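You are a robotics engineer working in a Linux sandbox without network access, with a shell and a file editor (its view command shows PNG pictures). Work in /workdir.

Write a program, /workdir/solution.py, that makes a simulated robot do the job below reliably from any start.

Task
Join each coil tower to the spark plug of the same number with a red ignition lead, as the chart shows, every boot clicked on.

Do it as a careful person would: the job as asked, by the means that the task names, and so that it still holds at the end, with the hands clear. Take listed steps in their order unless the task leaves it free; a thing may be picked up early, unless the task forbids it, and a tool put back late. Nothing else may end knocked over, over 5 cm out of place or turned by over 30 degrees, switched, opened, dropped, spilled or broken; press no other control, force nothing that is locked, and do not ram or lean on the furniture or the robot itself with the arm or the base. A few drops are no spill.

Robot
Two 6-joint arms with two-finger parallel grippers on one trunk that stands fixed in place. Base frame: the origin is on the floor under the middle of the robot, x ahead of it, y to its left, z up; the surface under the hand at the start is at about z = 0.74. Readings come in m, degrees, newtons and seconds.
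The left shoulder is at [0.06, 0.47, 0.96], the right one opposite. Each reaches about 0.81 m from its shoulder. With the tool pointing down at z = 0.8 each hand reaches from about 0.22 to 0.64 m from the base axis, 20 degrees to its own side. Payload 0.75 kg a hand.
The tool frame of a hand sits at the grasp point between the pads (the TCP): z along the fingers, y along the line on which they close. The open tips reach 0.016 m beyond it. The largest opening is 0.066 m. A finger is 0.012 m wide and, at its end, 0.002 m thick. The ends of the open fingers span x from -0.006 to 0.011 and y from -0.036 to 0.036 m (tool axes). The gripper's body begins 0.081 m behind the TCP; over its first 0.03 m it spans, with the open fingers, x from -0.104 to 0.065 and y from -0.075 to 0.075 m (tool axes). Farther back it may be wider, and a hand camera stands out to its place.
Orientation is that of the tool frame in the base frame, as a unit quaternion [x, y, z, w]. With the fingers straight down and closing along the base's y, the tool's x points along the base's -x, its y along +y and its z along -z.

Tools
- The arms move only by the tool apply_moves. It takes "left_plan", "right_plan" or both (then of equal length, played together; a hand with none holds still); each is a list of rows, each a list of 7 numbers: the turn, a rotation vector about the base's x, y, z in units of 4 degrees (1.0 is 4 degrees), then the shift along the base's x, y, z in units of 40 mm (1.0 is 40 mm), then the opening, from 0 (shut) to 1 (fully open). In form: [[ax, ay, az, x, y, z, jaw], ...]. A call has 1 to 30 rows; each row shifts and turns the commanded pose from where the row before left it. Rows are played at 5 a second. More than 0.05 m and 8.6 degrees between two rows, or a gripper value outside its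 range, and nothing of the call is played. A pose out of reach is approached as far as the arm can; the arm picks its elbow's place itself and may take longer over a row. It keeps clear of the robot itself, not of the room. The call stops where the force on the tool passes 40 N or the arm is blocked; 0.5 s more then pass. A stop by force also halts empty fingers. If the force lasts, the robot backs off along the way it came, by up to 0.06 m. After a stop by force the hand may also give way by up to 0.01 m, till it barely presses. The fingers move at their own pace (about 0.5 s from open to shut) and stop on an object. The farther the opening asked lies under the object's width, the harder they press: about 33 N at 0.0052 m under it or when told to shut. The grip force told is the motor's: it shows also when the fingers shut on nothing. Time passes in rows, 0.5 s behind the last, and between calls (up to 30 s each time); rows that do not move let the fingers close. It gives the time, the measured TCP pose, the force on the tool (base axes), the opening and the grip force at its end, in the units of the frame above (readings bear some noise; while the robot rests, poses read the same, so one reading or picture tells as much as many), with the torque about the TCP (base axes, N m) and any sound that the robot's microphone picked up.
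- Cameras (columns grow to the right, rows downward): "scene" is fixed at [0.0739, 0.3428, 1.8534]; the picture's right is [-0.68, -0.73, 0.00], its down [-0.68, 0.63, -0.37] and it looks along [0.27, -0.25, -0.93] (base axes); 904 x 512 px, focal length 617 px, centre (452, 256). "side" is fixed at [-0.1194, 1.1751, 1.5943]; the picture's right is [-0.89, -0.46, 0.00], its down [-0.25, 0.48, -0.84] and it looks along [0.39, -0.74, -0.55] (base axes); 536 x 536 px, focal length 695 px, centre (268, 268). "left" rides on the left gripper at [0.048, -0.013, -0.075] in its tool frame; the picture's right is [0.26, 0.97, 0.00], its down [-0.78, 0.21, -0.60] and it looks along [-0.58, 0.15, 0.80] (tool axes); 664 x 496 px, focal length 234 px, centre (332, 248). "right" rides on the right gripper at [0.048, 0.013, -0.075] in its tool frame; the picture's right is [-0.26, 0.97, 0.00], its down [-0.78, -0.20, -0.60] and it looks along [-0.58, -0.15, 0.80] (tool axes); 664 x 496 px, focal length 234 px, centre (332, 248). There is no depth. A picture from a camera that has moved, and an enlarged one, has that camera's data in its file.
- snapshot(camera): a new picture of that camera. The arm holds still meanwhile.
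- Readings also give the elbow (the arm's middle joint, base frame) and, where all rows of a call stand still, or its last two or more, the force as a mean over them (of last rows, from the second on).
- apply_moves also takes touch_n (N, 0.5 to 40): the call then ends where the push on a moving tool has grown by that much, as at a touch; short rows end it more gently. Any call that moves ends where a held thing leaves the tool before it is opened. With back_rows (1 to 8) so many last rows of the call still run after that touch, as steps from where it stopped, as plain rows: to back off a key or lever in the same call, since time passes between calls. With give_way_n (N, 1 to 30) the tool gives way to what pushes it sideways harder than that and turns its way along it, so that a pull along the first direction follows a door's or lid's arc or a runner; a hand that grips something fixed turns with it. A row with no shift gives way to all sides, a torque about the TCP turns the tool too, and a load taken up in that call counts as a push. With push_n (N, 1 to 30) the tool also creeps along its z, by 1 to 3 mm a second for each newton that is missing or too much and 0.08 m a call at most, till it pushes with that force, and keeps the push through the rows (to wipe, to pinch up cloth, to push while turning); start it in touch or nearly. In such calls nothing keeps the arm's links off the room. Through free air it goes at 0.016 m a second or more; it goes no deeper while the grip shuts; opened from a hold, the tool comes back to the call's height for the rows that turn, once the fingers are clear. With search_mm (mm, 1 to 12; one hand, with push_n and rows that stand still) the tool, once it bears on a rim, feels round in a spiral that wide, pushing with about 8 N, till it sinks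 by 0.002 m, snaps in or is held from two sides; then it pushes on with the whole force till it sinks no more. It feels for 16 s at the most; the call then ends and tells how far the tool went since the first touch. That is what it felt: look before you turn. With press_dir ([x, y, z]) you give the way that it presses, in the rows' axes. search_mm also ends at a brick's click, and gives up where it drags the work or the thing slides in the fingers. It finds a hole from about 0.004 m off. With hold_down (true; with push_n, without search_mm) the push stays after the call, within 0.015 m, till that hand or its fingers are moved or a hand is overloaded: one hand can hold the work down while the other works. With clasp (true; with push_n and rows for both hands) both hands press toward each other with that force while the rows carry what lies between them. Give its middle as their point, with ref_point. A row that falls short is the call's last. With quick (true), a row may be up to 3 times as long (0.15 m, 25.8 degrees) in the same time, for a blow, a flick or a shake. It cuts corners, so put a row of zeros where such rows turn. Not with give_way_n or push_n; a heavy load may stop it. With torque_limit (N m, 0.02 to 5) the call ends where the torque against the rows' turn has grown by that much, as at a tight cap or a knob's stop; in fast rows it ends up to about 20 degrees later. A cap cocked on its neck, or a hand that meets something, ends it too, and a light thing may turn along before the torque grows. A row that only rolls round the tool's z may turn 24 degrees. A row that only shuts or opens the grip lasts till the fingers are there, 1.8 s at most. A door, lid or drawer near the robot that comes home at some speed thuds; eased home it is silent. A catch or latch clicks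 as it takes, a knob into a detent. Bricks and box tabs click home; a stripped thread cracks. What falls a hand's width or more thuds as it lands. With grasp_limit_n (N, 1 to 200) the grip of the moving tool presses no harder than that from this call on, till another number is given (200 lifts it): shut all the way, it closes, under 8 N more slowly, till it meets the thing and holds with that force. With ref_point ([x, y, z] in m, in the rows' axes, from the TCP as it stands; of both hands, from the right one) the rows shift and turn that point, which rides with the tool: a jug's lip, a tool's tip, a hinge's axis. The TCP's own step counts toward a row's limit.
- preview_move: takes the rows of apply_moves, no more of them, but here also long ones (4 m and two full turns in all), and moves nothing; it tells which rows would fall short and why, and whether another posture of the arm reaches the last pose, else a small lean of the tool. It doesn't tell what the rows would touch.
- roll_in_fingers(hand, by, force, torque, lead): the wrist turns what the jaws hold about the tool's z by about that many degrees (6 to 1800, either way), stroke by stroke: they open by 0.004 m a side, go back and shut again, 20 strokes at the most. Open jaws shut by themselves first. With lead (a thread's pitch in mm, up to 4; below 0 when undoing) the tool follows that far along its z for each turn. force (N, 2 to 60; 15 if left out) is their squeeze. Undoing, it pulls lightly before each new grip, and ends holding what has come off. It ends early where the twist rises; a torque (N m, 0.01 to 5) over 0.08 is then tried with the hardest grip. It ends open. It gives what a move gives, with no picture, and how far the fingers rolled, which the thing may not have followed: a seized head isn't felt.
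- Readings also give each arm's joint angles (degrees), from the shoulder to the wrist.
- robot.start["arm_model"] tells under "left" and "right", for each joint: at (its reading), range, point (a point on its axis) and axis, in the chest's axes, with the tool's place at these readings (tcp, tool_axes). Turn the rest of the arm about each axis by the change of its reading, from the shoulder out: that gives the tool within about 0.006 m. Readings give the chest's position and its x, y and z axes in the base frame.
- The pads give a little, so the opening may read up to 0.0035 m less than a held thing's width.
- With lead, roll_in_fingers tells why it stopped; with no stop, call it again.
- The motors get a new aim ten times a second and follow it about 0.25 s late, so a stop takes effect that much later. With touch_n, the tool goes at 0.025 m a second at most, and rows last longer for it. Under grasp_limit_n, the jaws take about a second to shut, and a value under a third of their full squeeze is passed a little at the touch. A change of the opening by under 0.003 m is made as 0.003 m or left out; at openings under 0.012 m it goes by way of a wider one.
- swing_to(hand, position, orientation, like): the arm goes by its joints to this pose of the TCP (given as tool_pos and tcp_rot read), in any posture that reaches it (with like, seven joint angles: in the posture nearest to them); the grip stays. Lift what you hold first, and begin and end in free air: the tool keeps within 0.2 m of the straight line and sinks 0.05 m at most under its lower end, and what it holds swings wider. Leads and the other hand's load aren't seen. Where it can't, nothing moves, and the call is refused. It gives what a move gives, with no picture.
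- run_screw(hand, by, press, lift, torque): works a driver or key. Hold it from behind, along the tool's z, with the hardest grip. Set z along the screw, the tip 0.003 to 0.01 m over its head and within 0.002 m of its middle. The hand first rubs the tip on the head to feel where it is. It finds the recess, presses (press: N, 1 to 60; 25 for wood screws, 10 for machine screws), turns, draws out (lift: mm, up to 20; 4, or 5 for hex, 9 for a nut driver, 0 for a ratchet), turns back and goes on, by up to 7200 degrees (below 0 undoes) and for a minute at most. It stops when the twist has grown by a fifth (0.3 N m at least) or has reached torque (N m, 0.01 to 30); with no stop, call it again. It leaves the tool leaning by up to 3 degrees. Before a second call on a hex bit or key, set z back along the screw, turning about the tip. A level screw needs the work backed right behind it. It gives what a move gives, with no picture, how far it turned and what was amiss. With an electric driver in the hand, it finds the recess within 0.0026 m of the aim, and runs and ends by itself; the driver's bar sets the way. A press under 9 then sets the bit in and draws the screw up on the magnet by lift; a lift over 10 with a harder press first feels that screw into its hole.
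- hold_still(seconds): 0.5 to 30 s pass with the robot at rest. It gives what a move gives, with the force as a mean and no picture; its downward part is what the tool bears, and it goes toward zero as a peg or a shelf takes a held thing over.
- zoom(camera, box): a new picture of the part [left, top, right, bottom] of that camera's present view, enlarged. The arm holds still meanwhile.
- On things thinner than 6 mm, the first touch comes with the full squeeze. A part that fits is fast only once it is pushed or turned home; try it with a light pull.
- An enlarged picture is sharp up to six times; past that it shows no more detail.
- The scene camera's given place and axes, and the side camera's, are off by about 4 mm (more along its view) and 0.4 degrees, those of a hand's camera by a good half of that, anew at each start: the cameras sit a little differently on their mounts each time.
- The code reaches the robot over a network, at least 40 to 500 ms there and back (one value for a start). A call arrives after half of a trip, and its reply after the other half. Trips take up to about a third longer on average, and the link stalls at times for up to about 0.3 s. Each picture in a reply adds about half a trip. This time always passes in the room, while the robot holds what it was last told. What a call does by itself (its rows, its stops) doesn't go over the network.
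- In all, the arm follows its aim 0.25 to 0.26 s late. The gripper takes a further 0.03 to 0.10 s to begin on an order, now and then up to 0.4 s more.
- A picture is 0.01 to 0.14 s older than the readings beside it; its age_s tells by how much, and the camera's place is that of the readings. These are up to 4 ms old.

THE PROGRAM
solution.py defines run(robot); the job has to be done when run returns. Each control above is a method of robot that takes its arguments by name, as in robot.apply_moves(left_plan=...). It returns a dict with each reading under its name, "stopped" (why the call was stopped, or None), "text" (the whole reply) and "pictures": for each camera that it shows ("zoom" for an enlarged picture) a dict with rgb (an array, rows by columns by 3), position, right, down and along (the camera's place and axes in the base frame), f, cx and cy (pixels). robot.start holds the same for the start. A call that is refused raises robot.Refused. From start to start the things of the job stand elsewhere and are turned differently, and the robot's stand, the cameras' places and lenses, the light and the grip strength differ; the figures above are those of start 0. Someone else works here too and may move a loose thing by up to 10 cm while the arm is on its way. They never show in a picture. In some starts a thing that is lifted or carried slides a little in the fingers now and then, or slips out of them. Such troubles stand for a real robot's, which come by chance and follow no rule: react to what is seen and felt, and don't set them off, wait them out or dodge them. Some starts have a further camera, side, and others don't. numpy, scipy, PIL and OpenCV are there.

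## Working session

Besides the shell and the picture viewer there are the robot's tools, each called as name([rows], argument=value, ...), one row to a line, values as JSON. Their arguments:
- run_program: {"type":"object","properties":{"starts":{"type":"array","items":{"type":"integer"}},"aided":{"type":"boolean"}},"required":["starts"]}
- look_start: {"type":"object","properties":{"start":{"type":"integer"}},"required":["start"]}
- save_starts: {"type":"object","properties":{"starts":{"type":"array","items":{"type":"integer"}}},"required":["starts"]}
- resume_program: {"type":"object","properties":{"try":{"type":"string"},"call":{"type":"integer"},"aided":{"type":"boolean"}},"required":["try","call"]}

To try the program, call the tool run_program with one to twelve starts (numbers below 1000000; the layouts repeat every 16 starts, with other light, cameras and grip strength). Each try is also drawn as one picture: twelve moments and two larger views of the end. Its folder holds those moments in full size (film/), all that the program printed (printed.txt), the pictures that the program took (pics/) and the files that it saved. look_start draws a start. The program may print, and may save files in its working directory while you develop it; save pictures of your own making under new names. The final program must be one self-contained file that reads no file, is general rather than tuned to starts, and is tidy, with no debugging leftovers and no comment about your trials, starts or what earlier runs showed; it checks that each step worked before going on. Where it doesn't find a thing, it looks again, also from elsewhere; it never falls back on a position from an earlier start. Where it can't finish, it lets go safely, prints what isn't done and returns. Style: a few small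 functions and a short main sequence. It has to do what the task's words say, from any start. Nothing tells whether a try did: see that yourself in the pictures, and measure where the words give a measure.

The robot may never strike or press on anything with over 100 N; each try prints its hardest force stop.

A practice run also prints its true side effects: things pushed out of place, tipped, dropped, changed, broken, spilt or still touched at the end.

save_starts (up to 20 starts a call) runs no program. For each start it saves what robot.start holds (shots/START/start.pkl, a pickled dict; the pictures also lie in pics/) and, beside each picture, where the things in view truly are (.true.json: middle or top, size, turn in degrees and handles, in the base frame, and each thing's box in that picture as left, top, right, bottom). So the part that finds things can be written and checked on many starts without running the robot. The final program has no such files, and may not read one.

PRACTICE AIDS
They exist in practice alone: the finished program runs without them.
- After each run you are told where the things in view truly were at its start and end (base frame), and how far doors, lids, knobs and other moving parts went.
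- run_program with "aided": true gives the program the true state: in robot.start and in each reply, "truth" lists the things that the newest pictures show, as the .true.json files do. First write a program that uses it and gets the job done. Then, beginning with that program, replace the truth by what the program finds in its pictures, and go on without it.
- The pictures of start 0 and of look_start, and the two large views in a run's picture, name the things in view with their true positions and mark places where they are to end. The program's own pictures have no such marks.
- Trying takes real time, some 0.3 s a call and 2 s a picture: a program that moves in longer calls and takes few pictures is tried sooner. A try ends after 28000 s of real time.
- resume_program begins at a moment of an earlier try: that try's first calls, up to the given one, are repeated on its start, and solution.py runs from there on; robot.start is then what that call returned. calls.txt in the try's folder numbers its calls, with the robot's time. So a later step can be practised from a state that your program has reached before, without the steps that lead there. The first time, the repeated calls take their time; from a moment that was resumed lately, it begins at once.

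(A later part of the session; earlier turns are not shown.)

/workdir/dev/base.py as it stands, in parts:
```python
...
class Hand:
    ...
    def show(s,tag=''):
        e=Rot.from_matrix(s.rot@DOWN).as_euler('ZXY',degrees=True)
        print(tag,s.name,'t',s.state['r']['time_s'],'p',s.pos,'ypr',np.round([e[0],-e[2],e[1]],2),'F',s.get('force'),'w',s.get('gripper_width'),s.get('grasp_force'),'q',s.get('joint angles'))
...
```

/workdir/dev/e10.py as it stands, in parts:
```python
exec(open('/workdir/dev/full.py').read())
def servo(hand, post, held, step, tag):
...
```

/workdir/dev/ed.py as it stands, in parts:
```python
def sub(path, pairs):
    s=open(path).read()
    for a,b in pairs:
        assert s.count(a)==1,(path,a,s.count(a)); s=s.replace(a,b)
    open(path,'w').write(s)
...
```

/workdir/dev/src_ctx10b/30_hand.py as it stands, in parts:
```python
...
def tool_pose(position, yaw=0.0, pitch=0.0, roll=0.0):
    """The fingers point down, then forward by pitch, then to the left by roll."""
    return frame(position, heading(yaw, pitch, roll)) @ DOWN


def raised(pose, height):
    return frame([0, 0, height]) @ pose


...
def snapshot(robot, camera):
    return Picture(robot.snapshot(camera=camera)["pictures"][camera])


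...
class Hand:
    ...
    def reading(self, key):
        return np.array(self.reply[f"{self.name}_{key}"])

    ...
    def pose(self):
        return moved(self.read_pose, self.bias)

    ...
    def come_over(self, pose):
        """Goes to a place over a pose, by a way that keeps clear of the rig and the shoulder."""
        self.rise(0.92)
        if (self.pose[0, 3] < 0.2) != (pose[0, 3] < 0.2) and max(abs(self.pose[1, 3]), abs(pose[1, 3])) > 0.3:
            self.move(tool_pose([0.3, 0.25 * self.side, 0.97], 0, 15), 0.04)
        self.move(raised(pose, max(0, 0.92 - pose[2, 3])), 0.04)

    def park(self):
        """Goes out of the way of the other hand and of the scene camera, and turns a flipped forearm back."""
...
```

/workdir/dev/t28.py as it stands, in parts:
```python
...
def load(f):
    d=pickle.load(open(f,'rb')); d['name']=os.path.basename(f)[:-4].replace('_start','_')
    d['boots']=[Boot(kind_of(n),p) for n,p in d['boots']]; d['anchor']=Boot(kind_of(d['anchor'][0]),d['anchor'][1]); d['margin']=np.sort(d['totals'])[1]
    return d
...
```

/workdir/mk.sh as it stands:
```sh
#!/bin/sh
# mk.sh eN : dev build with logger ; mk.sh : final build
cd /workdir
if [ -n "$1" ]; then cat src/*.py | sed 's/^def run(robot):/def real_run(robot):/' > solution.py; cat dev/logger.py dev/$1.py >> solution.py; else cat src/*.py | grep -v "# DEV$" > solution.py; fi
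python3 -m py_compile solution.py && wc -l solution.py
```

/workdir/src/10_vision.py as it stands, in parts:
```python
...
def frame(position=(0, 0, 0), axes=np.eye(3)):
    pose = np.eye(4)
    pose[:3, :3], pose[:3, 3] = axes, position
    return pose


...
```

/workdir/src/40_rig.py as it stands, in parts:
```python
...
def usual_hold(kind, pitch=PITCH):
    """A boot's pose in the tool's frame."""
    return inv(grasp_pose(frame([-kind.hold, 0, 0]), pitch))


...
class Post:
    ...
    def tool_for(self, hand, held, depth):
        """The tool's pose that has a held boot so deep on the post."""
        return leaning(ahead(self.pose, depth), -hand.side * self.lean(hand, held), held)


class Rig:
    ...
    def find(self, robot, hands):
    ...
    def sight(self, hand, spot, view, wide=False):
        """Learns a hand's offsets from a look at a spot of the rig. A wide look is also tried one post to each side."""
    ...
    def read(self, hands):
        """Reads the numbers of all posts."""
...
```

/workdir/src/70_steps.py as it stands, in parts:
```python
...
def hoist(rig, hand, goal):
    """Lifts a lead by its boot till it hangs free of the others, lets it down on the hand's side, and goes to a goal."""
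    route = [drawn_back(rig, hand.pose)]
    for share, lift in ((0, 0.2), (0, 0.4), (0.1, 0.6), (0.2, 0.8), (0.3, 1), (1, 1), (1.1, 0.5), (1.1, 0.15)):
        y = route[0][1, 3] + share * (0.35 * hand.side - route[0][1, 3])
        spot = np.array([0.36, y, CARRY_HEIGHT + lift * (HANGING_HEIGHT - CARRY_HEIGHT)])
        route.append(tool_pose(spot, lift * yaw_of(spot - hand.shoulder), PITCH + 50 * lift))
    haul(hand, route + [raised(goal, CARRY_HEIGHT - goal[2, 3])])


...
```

```bash
cd /workdir && cat > dev/e20.py <<'E'
exec(open('/workdir/dev/full.py').read())
_experiment = experiment
def experiment(robot):
    global Hand, Rig
    now = robot.start
    robot.start = pickle.load(open('/workdir/shots/223/start.pkl', 'rb'))
    hands, rig = [Hand(robot, n) for n in ('left', 'right')], Rig()
    for h in hands: h.reply = now
    rig.find(robot, hands)
    for p, n in zip(rig.posts, (4, 1, 3, 2, 1, 2, 3, 4)):
        p.number = n; p.booted = p.clicked = n != 1
    for hand in hands:
        middle = rig.pose @ frame([0.03, 0.1 * hand.side, 0])
        view = tool_pose(middle[:3, 3] + [-0.13, 0, 0.14], 0, 15)
        hand.come_over(view)
        rig.sight(hand, middle, view, wide=True)
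        for post in rig.posts:
            if post.number == 1 and hand in post.hands:
                with suppress(Trouble):
                    rig.sight(hand, post.pose @ frame([0.02, 0, 0.01]), raised(post.tool_for(hand, usual_hold(post.kind), -0.04), 0.04))
        hand.park()
    Hand, Rig = (lambda r, n: hands[n == 'right']), (lambda: rig)
    _experiment(robot)
E
python3 -c "
import pickle; s=pickle.load(open('shots/223/start.pkl','rb')); print(s.keys(), s['pictures'].keys())"; ./mk.sh e20
```

```text
dict_keys(['stopped', 'text', 'time_s', 'left_tool_pos', 'left_tcp_rot', 'left_force', 'left_moment', 'left_gripper_width', 'left_grasp_force', 'left_joint angles', 'left_elbow', 'right_tool_pos', 'right_tcp_rot', 'right_force', 'right_moment', 'right_gripper_width', 'right_grasp_force', 'right_joint angles', 'right_elbow', 'chest position', 'chest axes', 'pictures', 'arm_model']) dict_keys(['scene', 'right', 'left', 'side'])
1456 solution.py
```

resume_program(try="038_start223", call=421)

```text
start 223: the program ran to its end; ended at 923 s after 197 calls; force stops 0; side effects: none; picture: runs/040_start223/film.png
truly, at the start (base frame, m): red ignition lead middle [0.353, 0.311, 0.75]; grey coil boot middle [0.454, 0.409, 0.751], turned 144.0 degrees; black plug boot middle [0.473, 0.383, 0.749], turned 116.0 degrees; red ignition lead middle [0.349, 0.254, 0.746]; grey coil boot middle [0.462, 0.16, 0.75], turned -142.0 degrees; black plug boot middle [0.409, 0.117, 0.749], turned -144.0 degrees; red ignition lead middle [0.34, -0.178, 0.744]; grey coil boot middle [0.486, -0.136, 0.75], turned -86.0 degrees; black plug boot middle [0.483, -0.201, 0.749], turned -86.0 degrees; red ignition lead middle [0.345, -0.467, 0.744]; grey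 coil boot middle [0.453, -0.361, 0.75], turned -57.0 degrees; black plug boot middle [0.481, -0.419, 0.749], turned -57.0 degrees
truly, at the end (base frame, m): red ignition lead middle [0.382, 0.016, 0.795]; grey coil boot middle [0.507, 0.095, 0.79], turned 90.0 degrees; black plug boot middle [0.509, -0.065, 0.79], turned 89.0 degrees; red ignition lead middle [0.437, -0.043, 0.779]; grey coil boot middle [0.507, 0.134, 0.79], turned -86.0 degrees; black plug boot middle [0.51, -0.199, 0.79], turned -92.0 degrees; red ignition lead middle [0.373, -0.051, 0.761]; grey coil boot middle [0.507, 0.054, 0.789], turned -87.0 degrees; black plug boot middle [0.51, -0.155, 0.79], turned -91.0 degrees; red ignition lead middle [0.39, -0.027, 0.781]; grey coil boot middle [0.507, 0.014, 0.79], turned -86.0 degrees; black plug boot middle [0.51, -0.109, 0.79], turned -92.0 degrees
sight 1 l 100 0.67 [-2.  -7.7  0.3] [-0.8  0.2 -2.4] [0. 0. 0. 0. 0. 0. 0.]
sight 2 l 125 0.66 [-0.6 -0.9  1.1] [-0.1  0.2  0.1] [ 0.2  1.   0.  -1.5 -1.2  2.4  0.6]
sight 3 l -35 0.59 [-0.5 -0.2 -0.5] [-0.4  0.2  0.3] [ 0.1  1.1  0.  -1.6 -1.1  2.5  0.5]
sight 4 r -100 0.7 [ 3.7  1.3 -0.8] [ 4.1  0.6 -2.8] [0. 0. 0. 0. 0. 0. 0.]
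sight 5 r -35 0.73 [ 1.8 -1.3  0.9] [ 0.   0.1 -0.3] [-0.5 -0.6  0.   0.3  1.8 -0.6  3.2]
views 4 snaps 3 | TAKE_OFF tower 1 | All four leads are clicked on.
snap at 14 26 14 | held by tail 0
```

```bash
cd /workdir && grep -v "^sight" runs/040_start223/trace.txt | cut -c1-150 | grep -v "push [0-9]* [1-9]" 
```

```text
VIEW 6 call 32 t None t1.00 t1.00 views 6 chk +1.00 +1.00 +1.00 +1.00 +1.00 +1.00
partner leads -0.3:#1[0.44]
grasp l tower 1 c 0.0   [0.47 0.41] [ 8. 22.  0.] SEAT
lying 7 0.78 0.88 [-0.9  2.9  4.3] [4.2 4.5 0. ] False
down 39 [0.4 0.4 0.4] [-0.2  0.   0.1] z 0.7614 w 0.03 [-3.8  0.7  2.9]
lifted 41  z 0.8361 w 0.0189 [-1.5  0.6 -4. ]
held 8 0 0.76 [0.5 0.7 0.4] [ 1.9  5.8 -0.2] 0.01
aim 9 tower 1 0.67 [-1.5 -0.3 -0.3] [ 0.1  0.  -0. ]
  push 50 -0.012 [-14.7  -3.9  -0.9] [-0.5 -0.2 -0. ] [-4.5  4.1  2.5] 0.0188 
  push 51 -0.006 [-6.6  0.3 -1.4] [ 0.1 -0.1  0.1] [-5.8  5.3  1.5] 0.0188 
  push 52 0 [ 0.3  0.7 -0.3] [ 0.3  0.1 -0.1] [-6.3  5.3  0.7] 0.0188 
  push 53 0.005 [ 5.2 -0.  -0.4] [-0.  -0.2  0.1] [-6.7  5.3  1.1] 0.0188 
  push 62 0 [21.1  1.   0. ] [ 0.2 -0.6  0.2] [-5.8  2.3  8. ] 0.0188 

VIEW 10 call 81 t None  views 6 chk +1.00 +1.00 +1.00 +1.00 +1.00 +1.00 +1.00
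partner 11 [] totals [0.] len 0
TAKE_OFF tower 1
grasp l tower 1 c 0.0   [0.53 0.09] [-0. 22.  0.] LAY [0.47 0.41] 45.0
  push 88 0 [19.9  0.6 -0.1] [ 0.3 -0.3  0.4] [-3.   5.5  2.7] 0.0188 
  push 89 -1 [19.7  0.3  0. ] [ 0.2 -0.4  0.4] [0.3 6.9 3. ] 0.0188 
  push 90 -2 [19.9  0.1  0.1] [ 0.1 -0.3  0.4] [6.6 1.5 6.6] 0.0188 
  push 91 -3 [19.9  0.   0.1] [ 0.1 -0.3  0.4] [7.7 1.7 6.5] 0.0188 
  push 92 -4 [18.5  0.1  0.2] [ 0.4 -0.5  0.5] [9.6 4.  5.2] 0.0188 
  push 93 -5 [17.6  0.  -0.1] [ 0.3 -0.5  0.6] [13.7  2.   8.3] 0.0188 
  push 94 -6 [10.7 -0.8 -0.5] [ 0.1 -1.1  0.9] [ 8.4  7.  10.9] 0.0188 
  push 95 -7 [-14.8 -15.9  -7.9] [-1.6 -2.4  1. ] [3.2 0.8 2.5] 0.0188 pop

VIEW 12 call 119 t None t1.00 p1.00 views 4 chk +1.00 +1.00 +1.00 +1.00 +1.00 +1.00
partner leads -0.0:#1[0.42 0.44]
grasp l plug 1 c 0.5   [0.46 0.4 ] [38. 30.  0.] SEAT
lying 13 0.84 0.82 [4.1 0.5 4.6] [-0.4  6.   0.1] False
down 126 [0.8 3.7 1.2] [-0.3  0.   0.3] z 0.7593 w 0.0293 [-7.3 -0.1  9.2]
lifted 128  z 0.8369 w 0.0112 [ 0.4  0.2 -3.3]
held 14 0 0.67 [-0.6  0.2 -2. ] [-0.1 -1.7 -0. ] 0.03
aim 15 plug 1 0.62 [0.7 1.1 0.2] [ 0.1  0.1 -0.1]
  push 137 -0.012 [-10.7  -1.2   2.7] [  0.1   0.2 -24.3] [-4.2  4.2  1.5] 0.0148 
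  push 138 -0.006 [-7.6 -0.8 -2.4] [ -0.1   0.1 -23.9] [-5.6  6.5  2.2] 0.0168 
  push 139 0 [-0.5  0.1 -1.2] [ -0.2   0.  -23.7] [-6.   7.9  1.9] 0.0169 
  push 140 0.005 [5.3 0.3 0. ] [  0.2  -0.8 -24.3] [-6.2  8.4  1.4] 0.0169 
  push 155 0 [29.9  0.1 -1.3] [  0.3  -0.9 -24.1] [-8.   8.4  2.7] 0.0168 

VIEW 16 call 164 t None t1.00 views 4 chk +1.00 +1.00 +1.00 +1.00 +1.00 +1.00 +1.00
partner 17 [50.2] totals [ 0.  84.8] len 0.396
grasp l tower 1 c 0.0   [0.33 0.13] [75. 22.  0.] SEAT
lying 18 0.77 0.81 [-4.3  3.   4. ] [ 1.5  2.  -0. ] False
down 170 [ 1.2  0.9 -3.1] [-0.1  0.4  0.2] z 0.7591 w 0.0298 [-0.6  2.   1.9]
lifted 172  z 0.833 w 0.0196 [-0.7  0.4 -4.1]
held 19 0 0.77 [-2.3  0.5  1.8] [ 1.5  1.6 -0.1] 0.0
aim 20 tower 1 0.66 [-0.7  0.4 -0.1] [ 0.1  0.1 -0.1]
  push 180 -0.012 [-12.   -1.2  -1.3] [-0.2 -0.6 -0.1] [-4.6  4.   1.9] 0.0197 
  push 181 -0.006 [-6.6 -0.8 -0.3] [-0.2  0.  -0.1] [-4.   4.9  0.3] 0.0196 
  push 182 0 [ 0.2  0.4 -0.4] [ 0.1 -0.  -0.1] [-5.5  4.9  1.9] 0.0196 
  push 183 0.005 [ 4.9 -0.4 -0.3] [ 0.1  0.1 -0.2] [-6.1  4.8  1.3] 0.0196 
  push 192 0 [20.8  0.5 -0.2] [ 0.1 -0.1 -0.1] [-6.5  6.5  1.8] 0.0196 
All four leads are clicked on.
```

View /workdir/runs/040_start223/film.png

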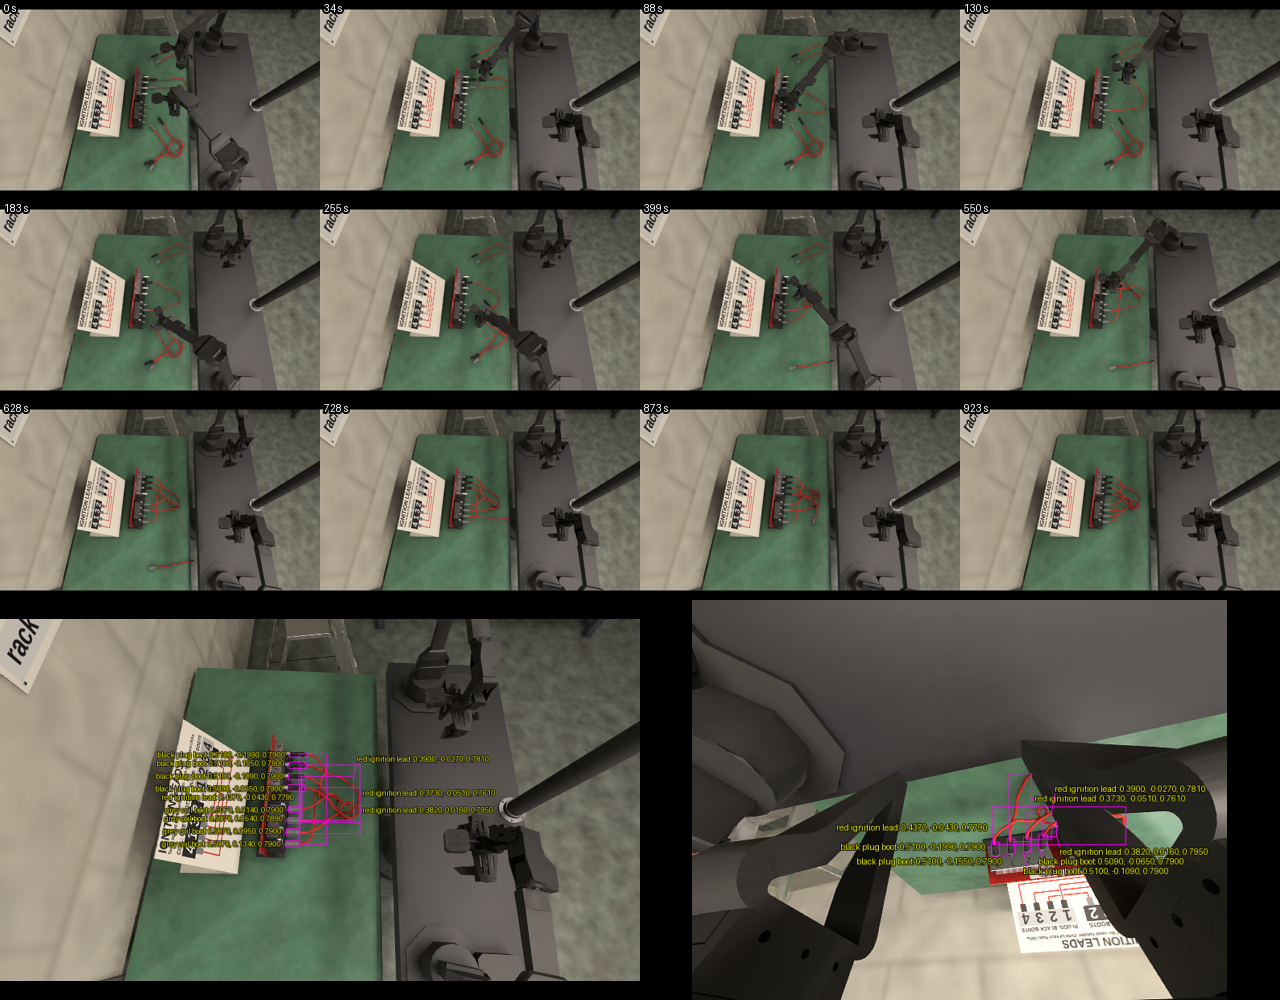

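```bash
cd /workdir && sed -n 204,236p runs/038_start223/calls.txt | tr '\n' ';'; cat > dev/e21.py <<'E'
exec(open('/workdir/dev/full.py').read())
def experiment(robot):
    now = robot.start
    robot.start = pickle.load(open('/workdir/shots/223/start.pkl', 'rb'))
    hands, rig = [Hand(robot, n) for n in ('left', 'right')], Rig()
    for h in hands: h.reply = now
    rig.pose = frame([0.505, -0.03, 0.79])
    hand = min(hands, key=lambda h: h.opening); hand.jaw = 0
    show(hand)
    move = hand.move
    def watched(goal, pace):
        move(goal, pace); print(hand.pose[:3, 3].round(2), hand.reading('force'))
        robot.snapshot(camera='side')
    hand.move = watched
    hoist(rig, hand, tool_pose([0.45, 0.41 * hand.side, 0.76], 8, 22))
E
./mk.sh e21
```

```text
204 297.8 s snapshot;205 298.1 s zoom;206 298.6 s zoom;207 298.9 s zoom;208 299.2 s zoom;209 305.1 s apply_moves;210 307.4 s apply_moves;211 309.4 s apply_moves;212 309.6 s zoom;213 311.8 s apply_moves;214 313.4 s apply_moves;215 315.7 s apply_moves;216 316.9 s apply_moves;217 318.6 s apply_moves;218 319.5 s apply_moves;219 322.8 s apply_moves;220 324.5 s apply_moves;221 326.7 s apply_moves;222 328.4 s apply_moves;223 330.1 s apply_moves;224 331.0 s apply_moves;225 334.3 s apply_moves;226 337.1 s apply_moves;227 339.2 s apply_moves;228 341.1 s apply_moves;229 342.6 s apply_moves;230 344.9 s apply_moves;231 346.7 s apply_moves;232 348.4 s apply_moves;233 350.5 s apply_moves;234 352.4 s apply_moves;235 354.6 s apply_moves;236 354.8 s snapshot;1448 solution.py
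```

resume_program(try="038_start223", call=217)

```text
start 223: the program ran to its end; ended at 342 s after 20 calls; force stops 0; side effects: ht lead1 coil is still touched; picture: runs/041_start223/film.png
truly, at the start (base frame, m): red ignition lead middle [0.353, 0.311, 0.75]; grey coil boot middle [0.454, 0.409, 0.751], turned 144.0 degrees; black plug boot middle [0.473, 0.383, 0.749], turned 116.0 degrees; red ignition lead middle [0.349, 0.254, 0.746]; grey coil boot middle [0.462, 0.16, 0.75], turned -142.0 degrees; black plug boot middle [0.409, 0.117, 0.749], turned -144.0 degrees; red ignition lead middle [0.34, -0.178, 0.744]; grey coil boot middle [0.486, -0.136, 0.75], turned -86.0 degrees; black plug boot middle [0.483, -0.201, 0.749], turned -86.0 degrees; red ignition lead middle [0.345, -0.467, 0.744]; grey coil boot middle [0.453, -0.361, 0.75], turned -57.0 degrees; black plug boot middle [0.481, -0.419, 0.749], turned -57.0 degrees
truly, at the end (base frame, m): red ignition lead middle [0.29, 0.4, 0.774]; grey coil boot middle [0.444, 0.414, 0.826], turned 98.0 degrees; black plug boot middle [0.386, 0.51, 0.75], turned 122.0 degrees; red ignition lead middle [0.358, 0.125, 0.755]; grey coil boot middle [0.507, 0.135, 0.79], turned -90.0 degrees; black plug boot middle [0.336, 0.273, 0.75], turned 11.0 degrees; red ignition lead middle [0.373, -0.053, 0.766]; grey coil boot middle [0.507, 0.054, 0.79], turned -88.0 degrees; black plug boot middle [0.51, -0.155, 0.79], turned -90.0 degrees; red ignition lead middle [0.345, -0.467, 0.744]; grey coil boot middle [0.453, -0.361, 0.75], turned -57.0 degrees; black plug boot middle [0.481, -0.419, 0.749], turned -57.0 degrees
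 0 left t 318.6 [0.4021 0.3621 0.8339] [53.2 30.4  1. ] F [ 0.8  0.4 -4.2] w 0.0188 [ 33.9  16.6   0.  121.8 -41.8  49.3 116.8]
[0.4  0.36 0.83] [-1.   1.2 -4. ]
[0.37 0.35 0.95] [ 3.4 -3.  -1.9]
[0.36 0.37 1.03] [ 0.2 -0.1 -5.3]
[0.36 0.36 1.14] [ 1.2  0.  -3.5]
[0.36 0.36 1.23] [ 0.3 -1.7 -5.2]
[0.36 0.36 1.33] [-1.3  0.  -5.6]
[0.36 0.35 1.33] [-1.8  1.  -5.2]
[0.36 0.35 1.1 ] [0.9 0.1 1.7]
[0.36 0.34 0.92] [-0.5 -1.   1.8]
[0.44 0.41 0.84] [-4.  -0.4  0.5]
```

```bash
cd /workdir && ls runs/041_start223/pics | grep side.png | tr '\n' ' '; python3 - <<'E'
import cv2,glob,numpy as np
fs=sorted(glob.glob('runs/041_start223/pics/*_side.png'),key=lambda f:int(f.split('/')[-1].split('_')[0]))[-10:]
ims=[cv2.resize(cv2.imread(f),(300,300)) for f in fs]
top=np.vstack([np.hstack(ims[:5]),np.hstack(ims[5:])])
fs=sorted(glob.glob('runs/038_start223/pics/*_scene.png'),key=lambda f:int(f.split('/')[-1].split('_')[0]))
print(fs[:12])
ims=[cv2.resize(cv2.imread(f)[130:512,250:632],(375,375)) for f in fs if int(f.split('/')[-1].split('_')[0]) in (235,270,305,360)]
cv2.imwrite('pics/m.png',np.vstack([top,np.hstack(ims)]))
E
```

```text
256_side.png 258_side.png 260_side.png 262_side.png 264_side.png 266_side.png 269_side.png 271_side.png 273_side.png 275_side.png ['runs/038_start223/pics/000_scene.png', 'runs/038_start223/pics/003_scene.png', 'runs/038_start223/pics/004_scene.png', 'runs/038_start223/pics/005_scene.png', 'runs/038_start223/pics/044_scene.png', 'runs/038_start223/pics/091_scene.png', 'runs/038_start223/pics/140_scene.png', 'runs/038_start223/pics/166_scene.png', 'runs/038_start223/pics/191_scene.png', 'runs/038_start223/pics/235_scene.png', 'runs/038_start223/pics/270_scene.png', 'runs/038_start223/pics/305_scene.png']
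```

View /workdir/pics/m.png

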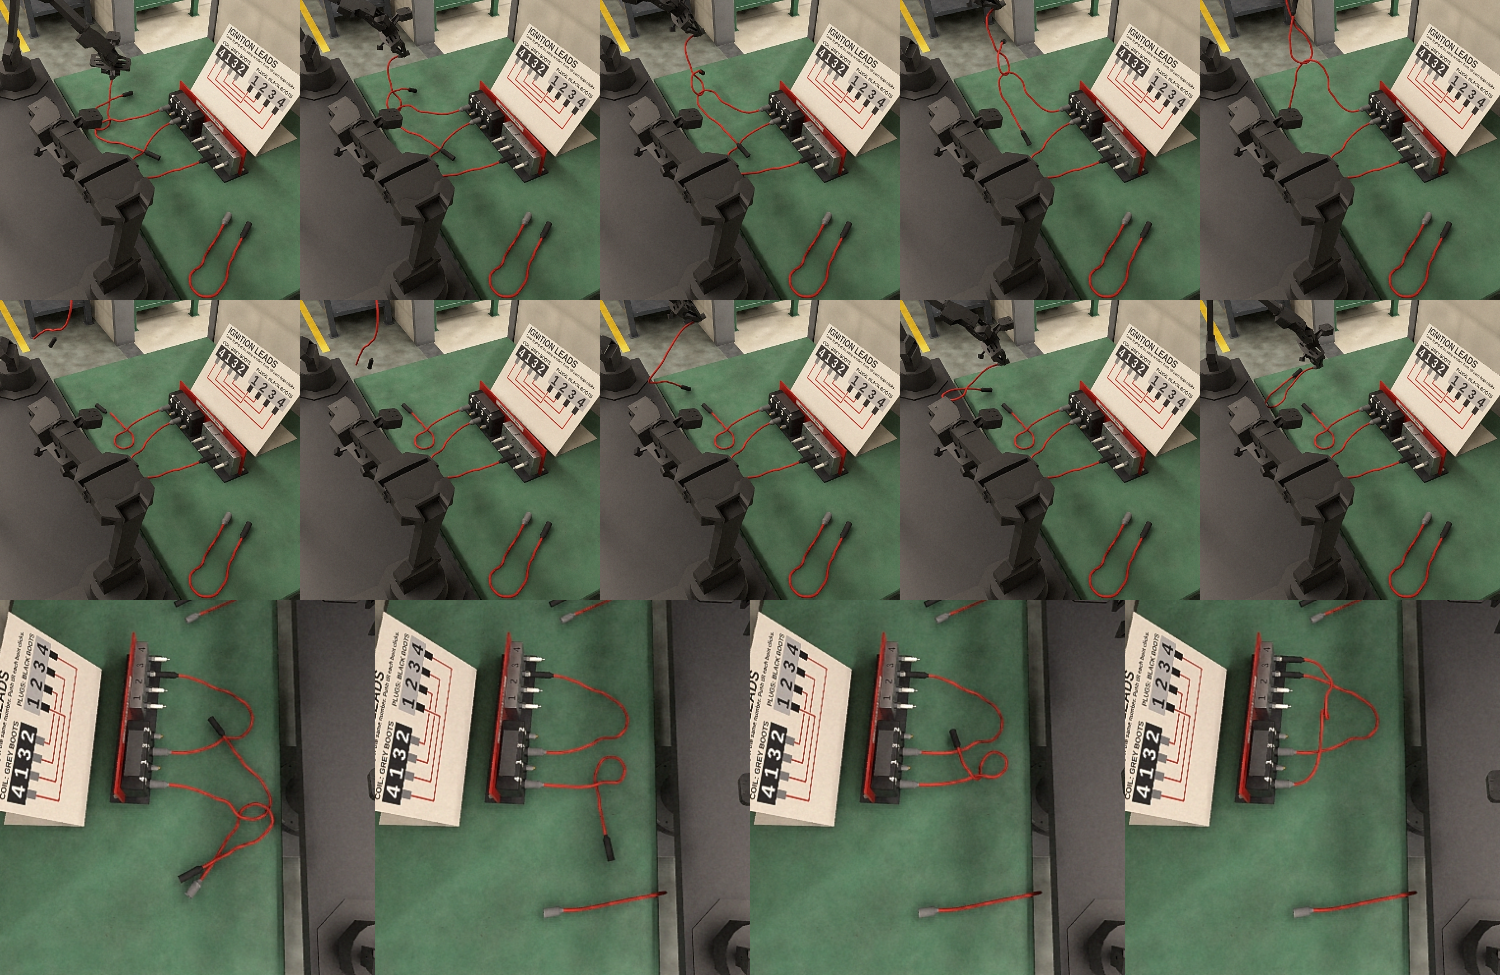

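```bash
cd /workdir && python3 - <<'E'
import sys; sys.path.insert(0,'dev')
from ed import sub
sub('src/70_steps.py', [('spot = np.array([0.36, y, CARRY','spot = np.array([0.36 + 0.09 * share, y, CARRY')])
E
./mk.sh e21
```

```text
1448 solution.py
```

resume_program(try="038_start223", call=217)

```text
start 223: the program ran to its end; ended at 343 s after 20 calls; force stops 0; side effects: ht lead1 coil is still touched; picture: runs/042_start223/film.png
truly, at the start (base frame, m): red ignition lead middle [0.353, 0.311, 0.75]; grey coil boot middle [0.454, 0.409, 0.751], turned 144.0 degrees; black plug boot middle [0.473, 0.383, 0.749], turned 116.0 degrees; red ignition lead middle [0.349, 0.254, 0.746]; grey coil boot middle [0.462, 0.16, 0.75], turned -142.0 degrees; black plug boot middle [0.409, 0.117, 0.749], turned -144.0 degrees; red ignition lead middle [0.34, -0.178, 0.744]; grey coil boot middle [0.486, -0.136, 0.75], turned -86.0 degrees; black plug boot middle [0.483, -0.201, 0.749], turned -86.0 degrees; red ignition lead middle [0.345, -0.467, 0.744]; grey coil boot middle [0.453, -0.361, 0.75], turned -57.0 degrees; black plug boot middle [0.481, -0.419, 0.749], turned -57.0 degrees
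truly, at the end (base frame, m): red ignition lead middle [0.3, 0.409, 0.774]; grey coil boot middle [0.449, 0.409, 0.831], turned 98.0 degrees; black plug boot middle [0.419, 0.494, 0.75], turned 109.0 degrees; red ignition lead middle [0.362, 0.123, 0.755]; grey coil boot middle [0.507, 0.135, 0.79], turned -90.0 degrees; black plug boot middle [0.373, 0.268, 0.75], turned -2.0 degrees; red ignition lead middle [0.373, -0.053, 0.766]; grey coil boot middle [0.507, 0.054, 0.79], turned -88.0 degrees; black plug boot middle [0.51, -0.155, 0.79], turned -90.0 degrees; red ignition lead middle [0.345, -0.467, 0.744]; grey coil boot middle [0.453, -0.361, 0.75], turned -57.0 degrees; black plug boot middle [0.481, -0.419, 0.749], turned -57.0 degrees
 0 left t 318.6 [0.4021 0.3621 0.8339] [53.2 30.4  1. ] F [ 0.8  0.4 -4.2] w 0.0188 [ 33.9  16.6   0.  121.8 -41.8  49.3 116.8]
[0.4  0.36 0.83] [-1.   1.2 -4. ]
[0.37 0.35 0.95] [ 3.4 -3.  -1.9]
[0.36 0.37 1.03] [ 0.2 -0.1 -5.3]
[0.37 0.36 1.14] [ 0.4 -1.6 -3.6]
[0.38 0.36 1.23] [-1.5 -1.4 -5.8]
[0.39 0.36 1.33] [-1.6  0.2 -5.9]
[0.45 0.35 1.33] [-3.3  0.5 -4.7]
[0.46 0.36 1.1 ] [0.9 0.2 1.4]
[0.46 0.35 0.92] [-0.4 -0.4  1.6]
[0.45 0.41 0.84] [ 1.1 -1.1  1.7]
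```

```bash
cd /workdir && python3 - <<'E'
import cv2,glob,numpy as np
fs=sorted(glob.glob('runs/042_start223/pics/*_side.png'),key=lambda f:int(f.split('/')[-1].split('_')[0]))[-5:]
cv2.imwrite('pics/m.png',np.hstack([cv2.resize(cv2.imread(f)[:380,:380],(280,280)) for f in fs]))
E
./mk.sh; diff solution.py dev/final_ctx10b.py; cp solution.py dev/final_ctx11a.py; cp -r src dev/src_ctx11a; awk 'length>130' solution.py | wc -l
```

```text
1368 solution.py
1110c1110
<         spot = np.array([0.36 + 0.09 * share, y, CARRY_HEIGHT + lift * (HANGING_HEIGHT - CARRY_HEIGHT)])
---
>         spot = np.array([0.36, y, CARRY_HEIGHT + lift * (HANGING_HEIGHT - CARRY_HEIGHT)])
1122,1123c1122
<     """Brings a boot close before its post, over any lead that hangs there, and trims the hand's pose by the view."""
<     hand.move(raised(post.tool_for(hand, held, -0.05), 0.035), 0.01)
---
>     """Brings a boot close before its post and trims the hand's pose by the view past it."""
0
```

View /workdir/pics/m.png

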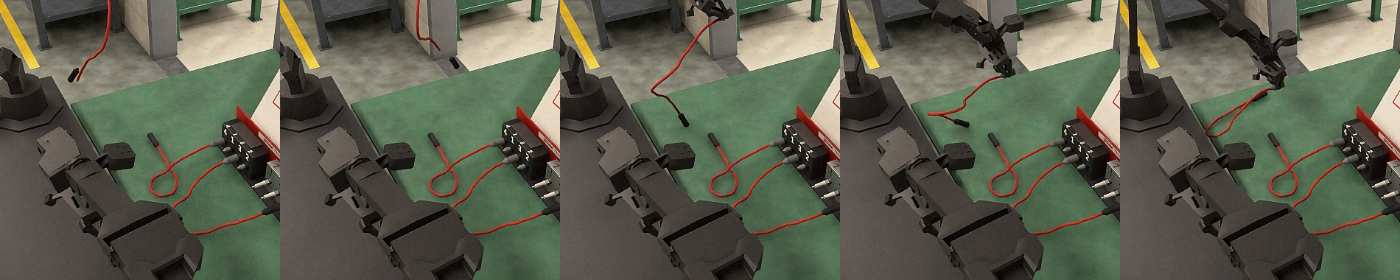

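run_program(starts=[224,225,226,227,228,229,230,231])

```text
start 224: the program ran to its end; ended at 658 s after 430 calls; force stops 0; side effects: none; picture: runs/043_start224/film.png
truly, at the start (base frame, m): red ignition lead middle [0.447, 0.582, 0.746]; grey coil boot middle [0.584, 0.53, 0.751], turned 82.0 degrees; black plug boot middle [0.591, 0.567, 0.75], turned 73.0 degrees; red ignition lead middle [0.476, 0.415, 0.744]; grey coil boot middle [0.62, 0.372, 0.75], turned -119.0 degrees; black plug boot middle [0.585, 0.318, 0.749], turned -119.0 degrees; red ignition lead middle [0.316, -0.101, 0.746]; grey coil boot middle [0.472, -0.12, 0.75], turned -109.0 degrees; black plug boot middle [0.422, -0.202, 0.75], turned -118.0 degrees; red ignition lead middle [0.422, -0.192, 0.744]; grey coil boot middle [0.572, -0.174, 0.75], turned -96.0 degrees; black plug boot middle [0.558, -0.237, 0.749], turned -94.0 degrees
truly, at the end (base frame, m): red ignition lead middle [0.385, 0.111, 0.774]; grey coil boot middle [0.507, 0.195, 0.79], turned 91.0 degrees; black plug boot middle [0.51, 0.035, 0.79], turned 89.0 degrees; red ignition lead middle [0.368, 0.045, 0.764]; grey coil boot middle [0.507, 0.115, 0.79], turned -90.0 degrees; black plug boot middle [0.51, -0.01, 0.79], turned -90.0 degrees; red ignition lead middle [0.371, 0.051, 0.774]; grey coil boot middle [0.507, 0.155, 0.79], turned -89.0 degrees; black plug boot middle [0.51, -0.055, 0.79], turned -91.0 degrees; red ignition lead middle [0.39, 0.067, 0.782]; grey coil boot middle [0.507, 0.235, 0.79], turned -90.0 degrees; black plug boot middle [0.51, -0.1, 0.79], turned -91.0 degrees
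All four leads are clicked on.

start 225: the program ran to its end; ended at 583 s after 398 calls; force stops 0; side effects: none; picture: runs/043_start225/film.png
truly, at the start (base frame, m): red ignition lead middle [0.353, 0.367, 0.744]; grey coil boot middle [0.505, 0.359, 0.75], turned -105.0 degrees; black plug boot middle [0.481, 0.299, 0.749], turned -105.0 degrees; red ignition lead middle [0.302, 0.156, 0.744]; grey coil boot middle [0.444, 0.103, 0.75], turned -122.0 degrees; black plug boot middle [0.403, 0.053, 0.749], turned -122.0 degrees; red ignition lead middle [0.309, -0.188, 0.744]; grey coil boot middle [0.447, -0.249, 0.75], turned -126.0 degrees; black plug boot middle [0.403, -0.297, 0.749], turned -126.0 degrees; red ignition lead middle [0.409, -0.5, 0.744]; grey coil boot middle [0.531, -0.411, 0.75], turned -66.0 degrees; black plug boot middle [0.551, -0.472, 0.749], turned -66.0 degrees
truly, at the end (base frame, m): red ignition lead middle [0.39, -0.084, 0.774]; grey coil boot middle [0.507, 0.084, 0.79], turned -88.0 degrees; black plug boot middle [0.51, -0.25, 0.79], turned -92.0 degrees; red ignition lead middle [0.369, -0.041, 0.764]; grey coil boot middle [0.507, 0.045, 0.79], turned -90.0 degrees; black plug boot middle [0.51, -0.115, 0.79], turned -91.0 degrees; red ignition lead middle [0.372, -0.098, 0.766]; grey coil boot middle [0.507, 0.005, 0.79], turned -89.0 degrees; black plug boot middle [0.51, -0.205, 0.79], turned -91.0 degrees; red ignition lead middle [0.379, -0.079, 0.786]; grey coil boot middle [0.507, -0.035, 0.79], turned -90.0 degrees; black plug boot middle [0.51, -0.16, 0.79], turned -91.0 degrees
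All four leads are clicked on.

start 226: the program ran to its end; ended at 539 s after 427 calls; force stops 0; side effects: none; picture: runs/043_start226/film.png
truly, at the start (base frame, m): red ignition lead middle [0.347, 0.487, 0.744]; grey coil boot middle [0.494, 0.525, 0.75], turned -87.0 degrees; black plug boot middle [0.489, 0.461, 0.749], turned -87.0 degrees; red ignition lead middle [0.284, 0.233, 0.744]; grey coil boot middle [0.435, 0.25, 0.75], turned -95.0 degrees; black plug boot middle [0.421, 0.187, 0.749], turned -95.0 degrees; red ignition lead middle [0.285, -0.107, 0.744]; grey coil boot middle [0.434, -0.129, 0.75], turned -110.0 degrees; black plug boot middle [0.405, -0.186, 0.749], turned -110.0 degrees; red ignition lead middle [0.446, -0.256, 0.744]; grey coil boot middle [0.596, -0.235, 0.75], turned -94.0 degrees; black plug boot middle [0.583, -0.298, 0.749], turned -94.0 degrees
truly, at the end (base frame, m): red ignition lead middle [0.391, 0.093, 0.779]; grey coil boot middle [0.507, 0.195, 0.79], turned -89.0 degrees; black plug boot middle [0.51, 0.035, 0.79], turned -91.0 degrees; red ignition lead middle [0.371, 0.027, 0.767]; grey coil boot middle [0.507, 0.115, 0.79], turned -90.0 degrees; black plug boot middle [0.51, -0.01, 0.79], turned -90.0 degrees; red ignition lead middle [0.375, 0.032, 0.771]; grey coil boot middle [0.507, 0.155, 0.79], turned -89.0 degrees; black plug boot middle [0.51, -0.055, 0.79], turned -91.0 degrees; red ignition lead middle [0.399, 0.052, 0.778]; grey coil boot middle [0.507, 0.235, 0.79], turned -89.0 degrees; black plug boot middle [0.51, -0.1, 0.79], turned -91.0 degrees
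All four leads are clicked on.

start 227: the program ran to its end; ended at 521 s after 384 calls; force stops 1, the hardest at 40 N; side effects: none; picture: runs/043_start227/film.png
truly, at the start (base frame, m): red ignition lead middle [0.408, 0.376, 0.744]; grey coil boot middle [0.559, 0.377, 0.75], turned -101.0 degrees; black plug boot middle [0.539, 0.316, 0.749], turned -101.0 degrees; red ignition lead middle [0.308, 0.171, 0.744]; grey coil boot middle [0.454, 0.212, 0.75], turned -86.0 degrees; black plug boot middle [0.45, 0.148, 0.749], turned -86.0 degrees; red ignition lead middle [0.303, -0.255, 0.744]; grey coil boot middle [0.404, -0.142, 0.75], turned -53.0 degrees; black plug boot middle [0.436, -0.198, 0.749], turned -53.0 degrees; red ignition lead middle [0.516, -0.362, 0.744]; grey coil boot middle [0.663, -0.402, 0.75], turned -117.0 degrees; black plug boot middle [0.627, -0.455, 0.749], turned -117.0 degrees
truly, at the end (base frame, m): red ignition lead middle [0.391, -0.008, 0.777]; grey coil boot middle [0.507, 0.094, 0.79], turned -87.0 degrees; black plug boot middle [0.51, -0.064, 0.79], turned -92.0 degrees; red ignition lead middle [0.399, -0.048, 0.772]; grey coil boot middle [0.507, 0.134, 0.79], turned -88.0 degrees; black plug boot middle [0.51, -0.2, 0.79], turned -91.0 degrees; red ignition lead middle [0.377, -0.07, 0.763]; grey coil boot middle [0.507, 0.054, 0.79], turned -86.0 degrees; black plug boot middle [0.51, -0.155, 0.79], turned -90.0 degrees; red ignition lead middle [0.378, -0.039, 0.791]; grey coil boot middle [0.507, 0.015, 0.79], turned -89.0 degrees; black plug boot middle [0.51, -0.11, 0.79], turned -91.0 degrees
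All four leads are clicked on.

start 228: the program ran to its end; ended at 578 s after 440 calls; force stops 0; side effects: none; picture: runs/043_start228/film.png
truly, at the start (base frame, m): red ignition lead middle [0.46, 0.42, 0.744]; grey coil boot middle [0.608, 0.451, 0.75], turned -90.0 degrees; black plug boot middle [0.6, 0.387, 0.749], turned -91.0 degrees; red ignition lead middle [0.383, 0.297, 0.744]; grey coil boot middle [0.517, 0.367, 0.75], turned -74.0 degrees; black plug boot middle [0.527, 0.305, 0.749], turned -73.0 degrees; red ignition lead middle [0.454, -0.195, 0.744]; grey coil boot middle [0.608, -0.216, 0.75], turned -129.0 degrees; black plug boot middle [0.562, -0.261, 0.749], turned -129.0 degrees; red ignition lead middle [0.305, -0.369, 0.744]; grey coil boot middle [0.456, -0.364, 0.75], turned -100.0 degrees; black plug boot middle [0.438, -0.425, 0.749], turned -100.0 degrees
truly, at the end (base frame, m): red ignition lead middle [0.347, 0.036, 0.774]; grey coil boot middle [0.457, 0.145, 0.79], turned -89.0 degrees; black plug boot middle [0.46, -0.014, 0.79], turned -92.0 degrees; red ignition lead middle [0.337, -0.029, 0.772]; grey coil boot middle [0.457, 0.064, 0.79], turned -86.0 degrees; black plug boot middle [0.46, -0.059, 0.79], turned -92.0 degrees; red ignition lead middle [0.357, -0.001, 0.767]; grey coil boot middle [0.457, 0.185, 0.79], turned -89.0 degrees; black plug boot middle [0.46, -0.149, 0.79], turned -92.0 degrees; red ignition lead middle [0.355, 0.003, 0.781]; grey coil boot middle [0.457, 0.105, 0.79], turned -90.0 degrees; black plug boot middle [0.46, -0.105, 0.79], turned -91.0 degrees
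All four leads are clicked on.

start 229: the program ran to its end; ended at 556 s after 432 calls; force stops 0; side effects: none; picture: runs/043_start229/film.png
truly, at the start (base frame, m): red ignition lead middle [0.413, 0.435, 0.744]; grey coil boot middle [0.564, 0.432, 0.75], turned -103.0 degrees; black plug boot middle [0.542, 0.371, 0.749], turned -103.0 degrees; red ignition lead middle [0.366, 0.206, 0.744]; grey coil boot middle [0.477, 0.309, 0.75], turned -59.0 degrees; black plug boot middle [0.503, 0.25, 0.749], turned -59.0 degrees; red ignition lead middle [0.416, -0.349, 0.744]; grey coil boot middle [0.56, -0.304, 0.75], turned -84.0 degrees; black plug boot middle [0.559, -0.369, 0.749], turned -84.0 degrees; red ignition lead middle [0.374, -0.503, 0.744]; grey coil boot middle [0.502, -0.423, 0.75], turned -69.0 degrees; black plug boot middle [0.517, -0.485, 0.749], turned -69.0 degrees
truly, at the end (base frame, m): red ignition lead middle [0.343, 0.0, 0.778]; grey coil boot middle [0.457, 0.095, 0.79], turned -89.0 degrees; black plug boot middle [0.46, -0.064, 0.79], turned -92.0 degrees; red ignition lead middle [0.342, -0.033, 0.765]; grey coil boot middle [0.457, 0.135, 0.79], turned -89.0 degrees; black plug boot middle [0.46, -0.199, 0.79], turned -92.0 degrees; red ignition lead middle [0.324, -0.062, 0.763]; grey coil boot middle [0.457, 0.054, 0.79], turned -87.0 degrees; black plug boot middle [0.46, -0.155, 0.79], turned -91.0 degrees; red ignition lead middle [0.331, -0.03, 0.792]; grey coil boot middle [0.457, 0.015, 0.79], turned -85.0 degrees; black plug boot middle [0.46, -0.11, 0.79], turned -91.0 degrees
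All four leads are clicked on.

start 230: the program ran to its end; ended at 595 s after 459 calls; force stops 1, the hardest at 40 N; side effects: none; picture: runs/043_start230/film.png
truly, at the start (base frame, m): red ignition lead middle [0.325, 0.327, 0.746]; grey coil boot middle [0.464, 0.382, 0.75], turned -80.0 degrees; black plug boot middle [0.469, 0.325, 0.75], turned -78.0 degrees; red ignition lead middle [0.321, 0.257, 0.746]; grey coil boot middle [0.458, 0.196, 0.75], turned -125.0 degrees; black plug boot middle [0.421, 0.155, 0.749], turned -123.0 degrees; red ignition lead middle [0.335, -0.278, 0.744]; grey coil boot middle [0.485, -0.263, 0.75], turned -96.0 degrees; black plug boot middle [0.471, -0.326, 0.749], turned -96.0 degrees; red ignition lead middle [0.349, -0.5, 0.744]; grey coil boot middle [0.482, -0.426, 0.75], turned -72.0 degrees; black plug boot middle [0.493, -0.489, 0.749], turned -72.0 degrees
truly, at the end (base frame, m): red ignition lead middle [0.319, 0.024, 0.768]; grey coil boot middle [0.457, 0.095, 0.79], turned -90.0 degrees; black plug boot middle [0.46, -0.065, 0.79], turned -90.0 degrees; red ignition lead middle [0.342, -0.032, 0.77]; grey coil boot middle [0.457, 0.135, 0.79], turned -88.0 degrees; black plug boot middle [0.46, -0.199, 0.79], turned -92.0 degrees; red ignition lead middle [0.323, -0.049, 0.762]; grey coil boot middle [0.457, 0.055, 0.79], turned -88.0 degrees; black plug boot middle [0.46, -0.155, 0.79], turned -91.0 degrees; red ignition lead middle [0.33, -0.031, 0.783]; grey coil boot middle [0.457, 0.015, 0.79], turned -88.0 degrees; black plug boot middle [0.46, -0.11, 0.79], turned -91.0 degrees
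All four leads are clicked on.

start 231: the program ran to its end; ended at 674 s after 513 calls; force stops 0; side effects: none; picture: runs/043_start231/film.png
truly, at the start (base frame, m): red ignition lead middle [0.308, 0.353, 0.744]; grey coil boot middle [0.459, 0.372, 0.75], turned -95.0 degrees; black plug boot middle [0.446, 0.309, 0.749], turned -95.0 degrees; red ignition lead middle [0.433, 0.355, 0.749]; grey coil boot middle [0.574, 0.306, 0.75], turned -123.0 degrees; black plug boot middle [0.532, 0.257, 0.749], turned -123.0 degrees; red ignition lead middle [0.275, -0.19, 0.744]; grey coil boot middle [0.417, -0.244, 0.75], turned -123.0 degrees; black plug boot middle [0.375, -0.293, 0.749], turned -123.0 degrees; red ignition lead middle [0.404, -0.368, 0.744]; grey coil boot middle [0.536, -0.294, 0.75], turned -72.0 degrees; black plug boot middle [0.548, -0.357, 0.749], turned -72.0 degrees
truly, at the end (base frame, m): red ignition lead middle [0.319, 0.011, 0.765]; grey coil boot middle [0.457, 0.095, 0.79], turned -89.0 degrees; black plug boot middle [0.46, -0.065, 0.79], turned -91.0 degrees; red ignition lead middle [0.32, -0.062, 0.769]; grey coil boot middle [0.457, 0.015, 0.79], turned -90.0 degrees; black plug boot middle [0.46, -0.11, 0.79], turned -90.0 degrees; red ignition lead middle [0.34, -0.033, 0.774]; grey coil boot middle [0.457, 0.135, 0.79], turned -89.0 degrees; black plug boot middle [0.46, -0.199, 0.79], turned -92.0 degrees; red ignition lead middle [0.321, -0.052, 0.775]; grey coil boot middle [0.457, 0.054, 0.79], turned -88.0 degrees; black plug boot middle [0.46, -0.155, 0.79], turned -90.0 degrees
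All four leads are clicked on.
```

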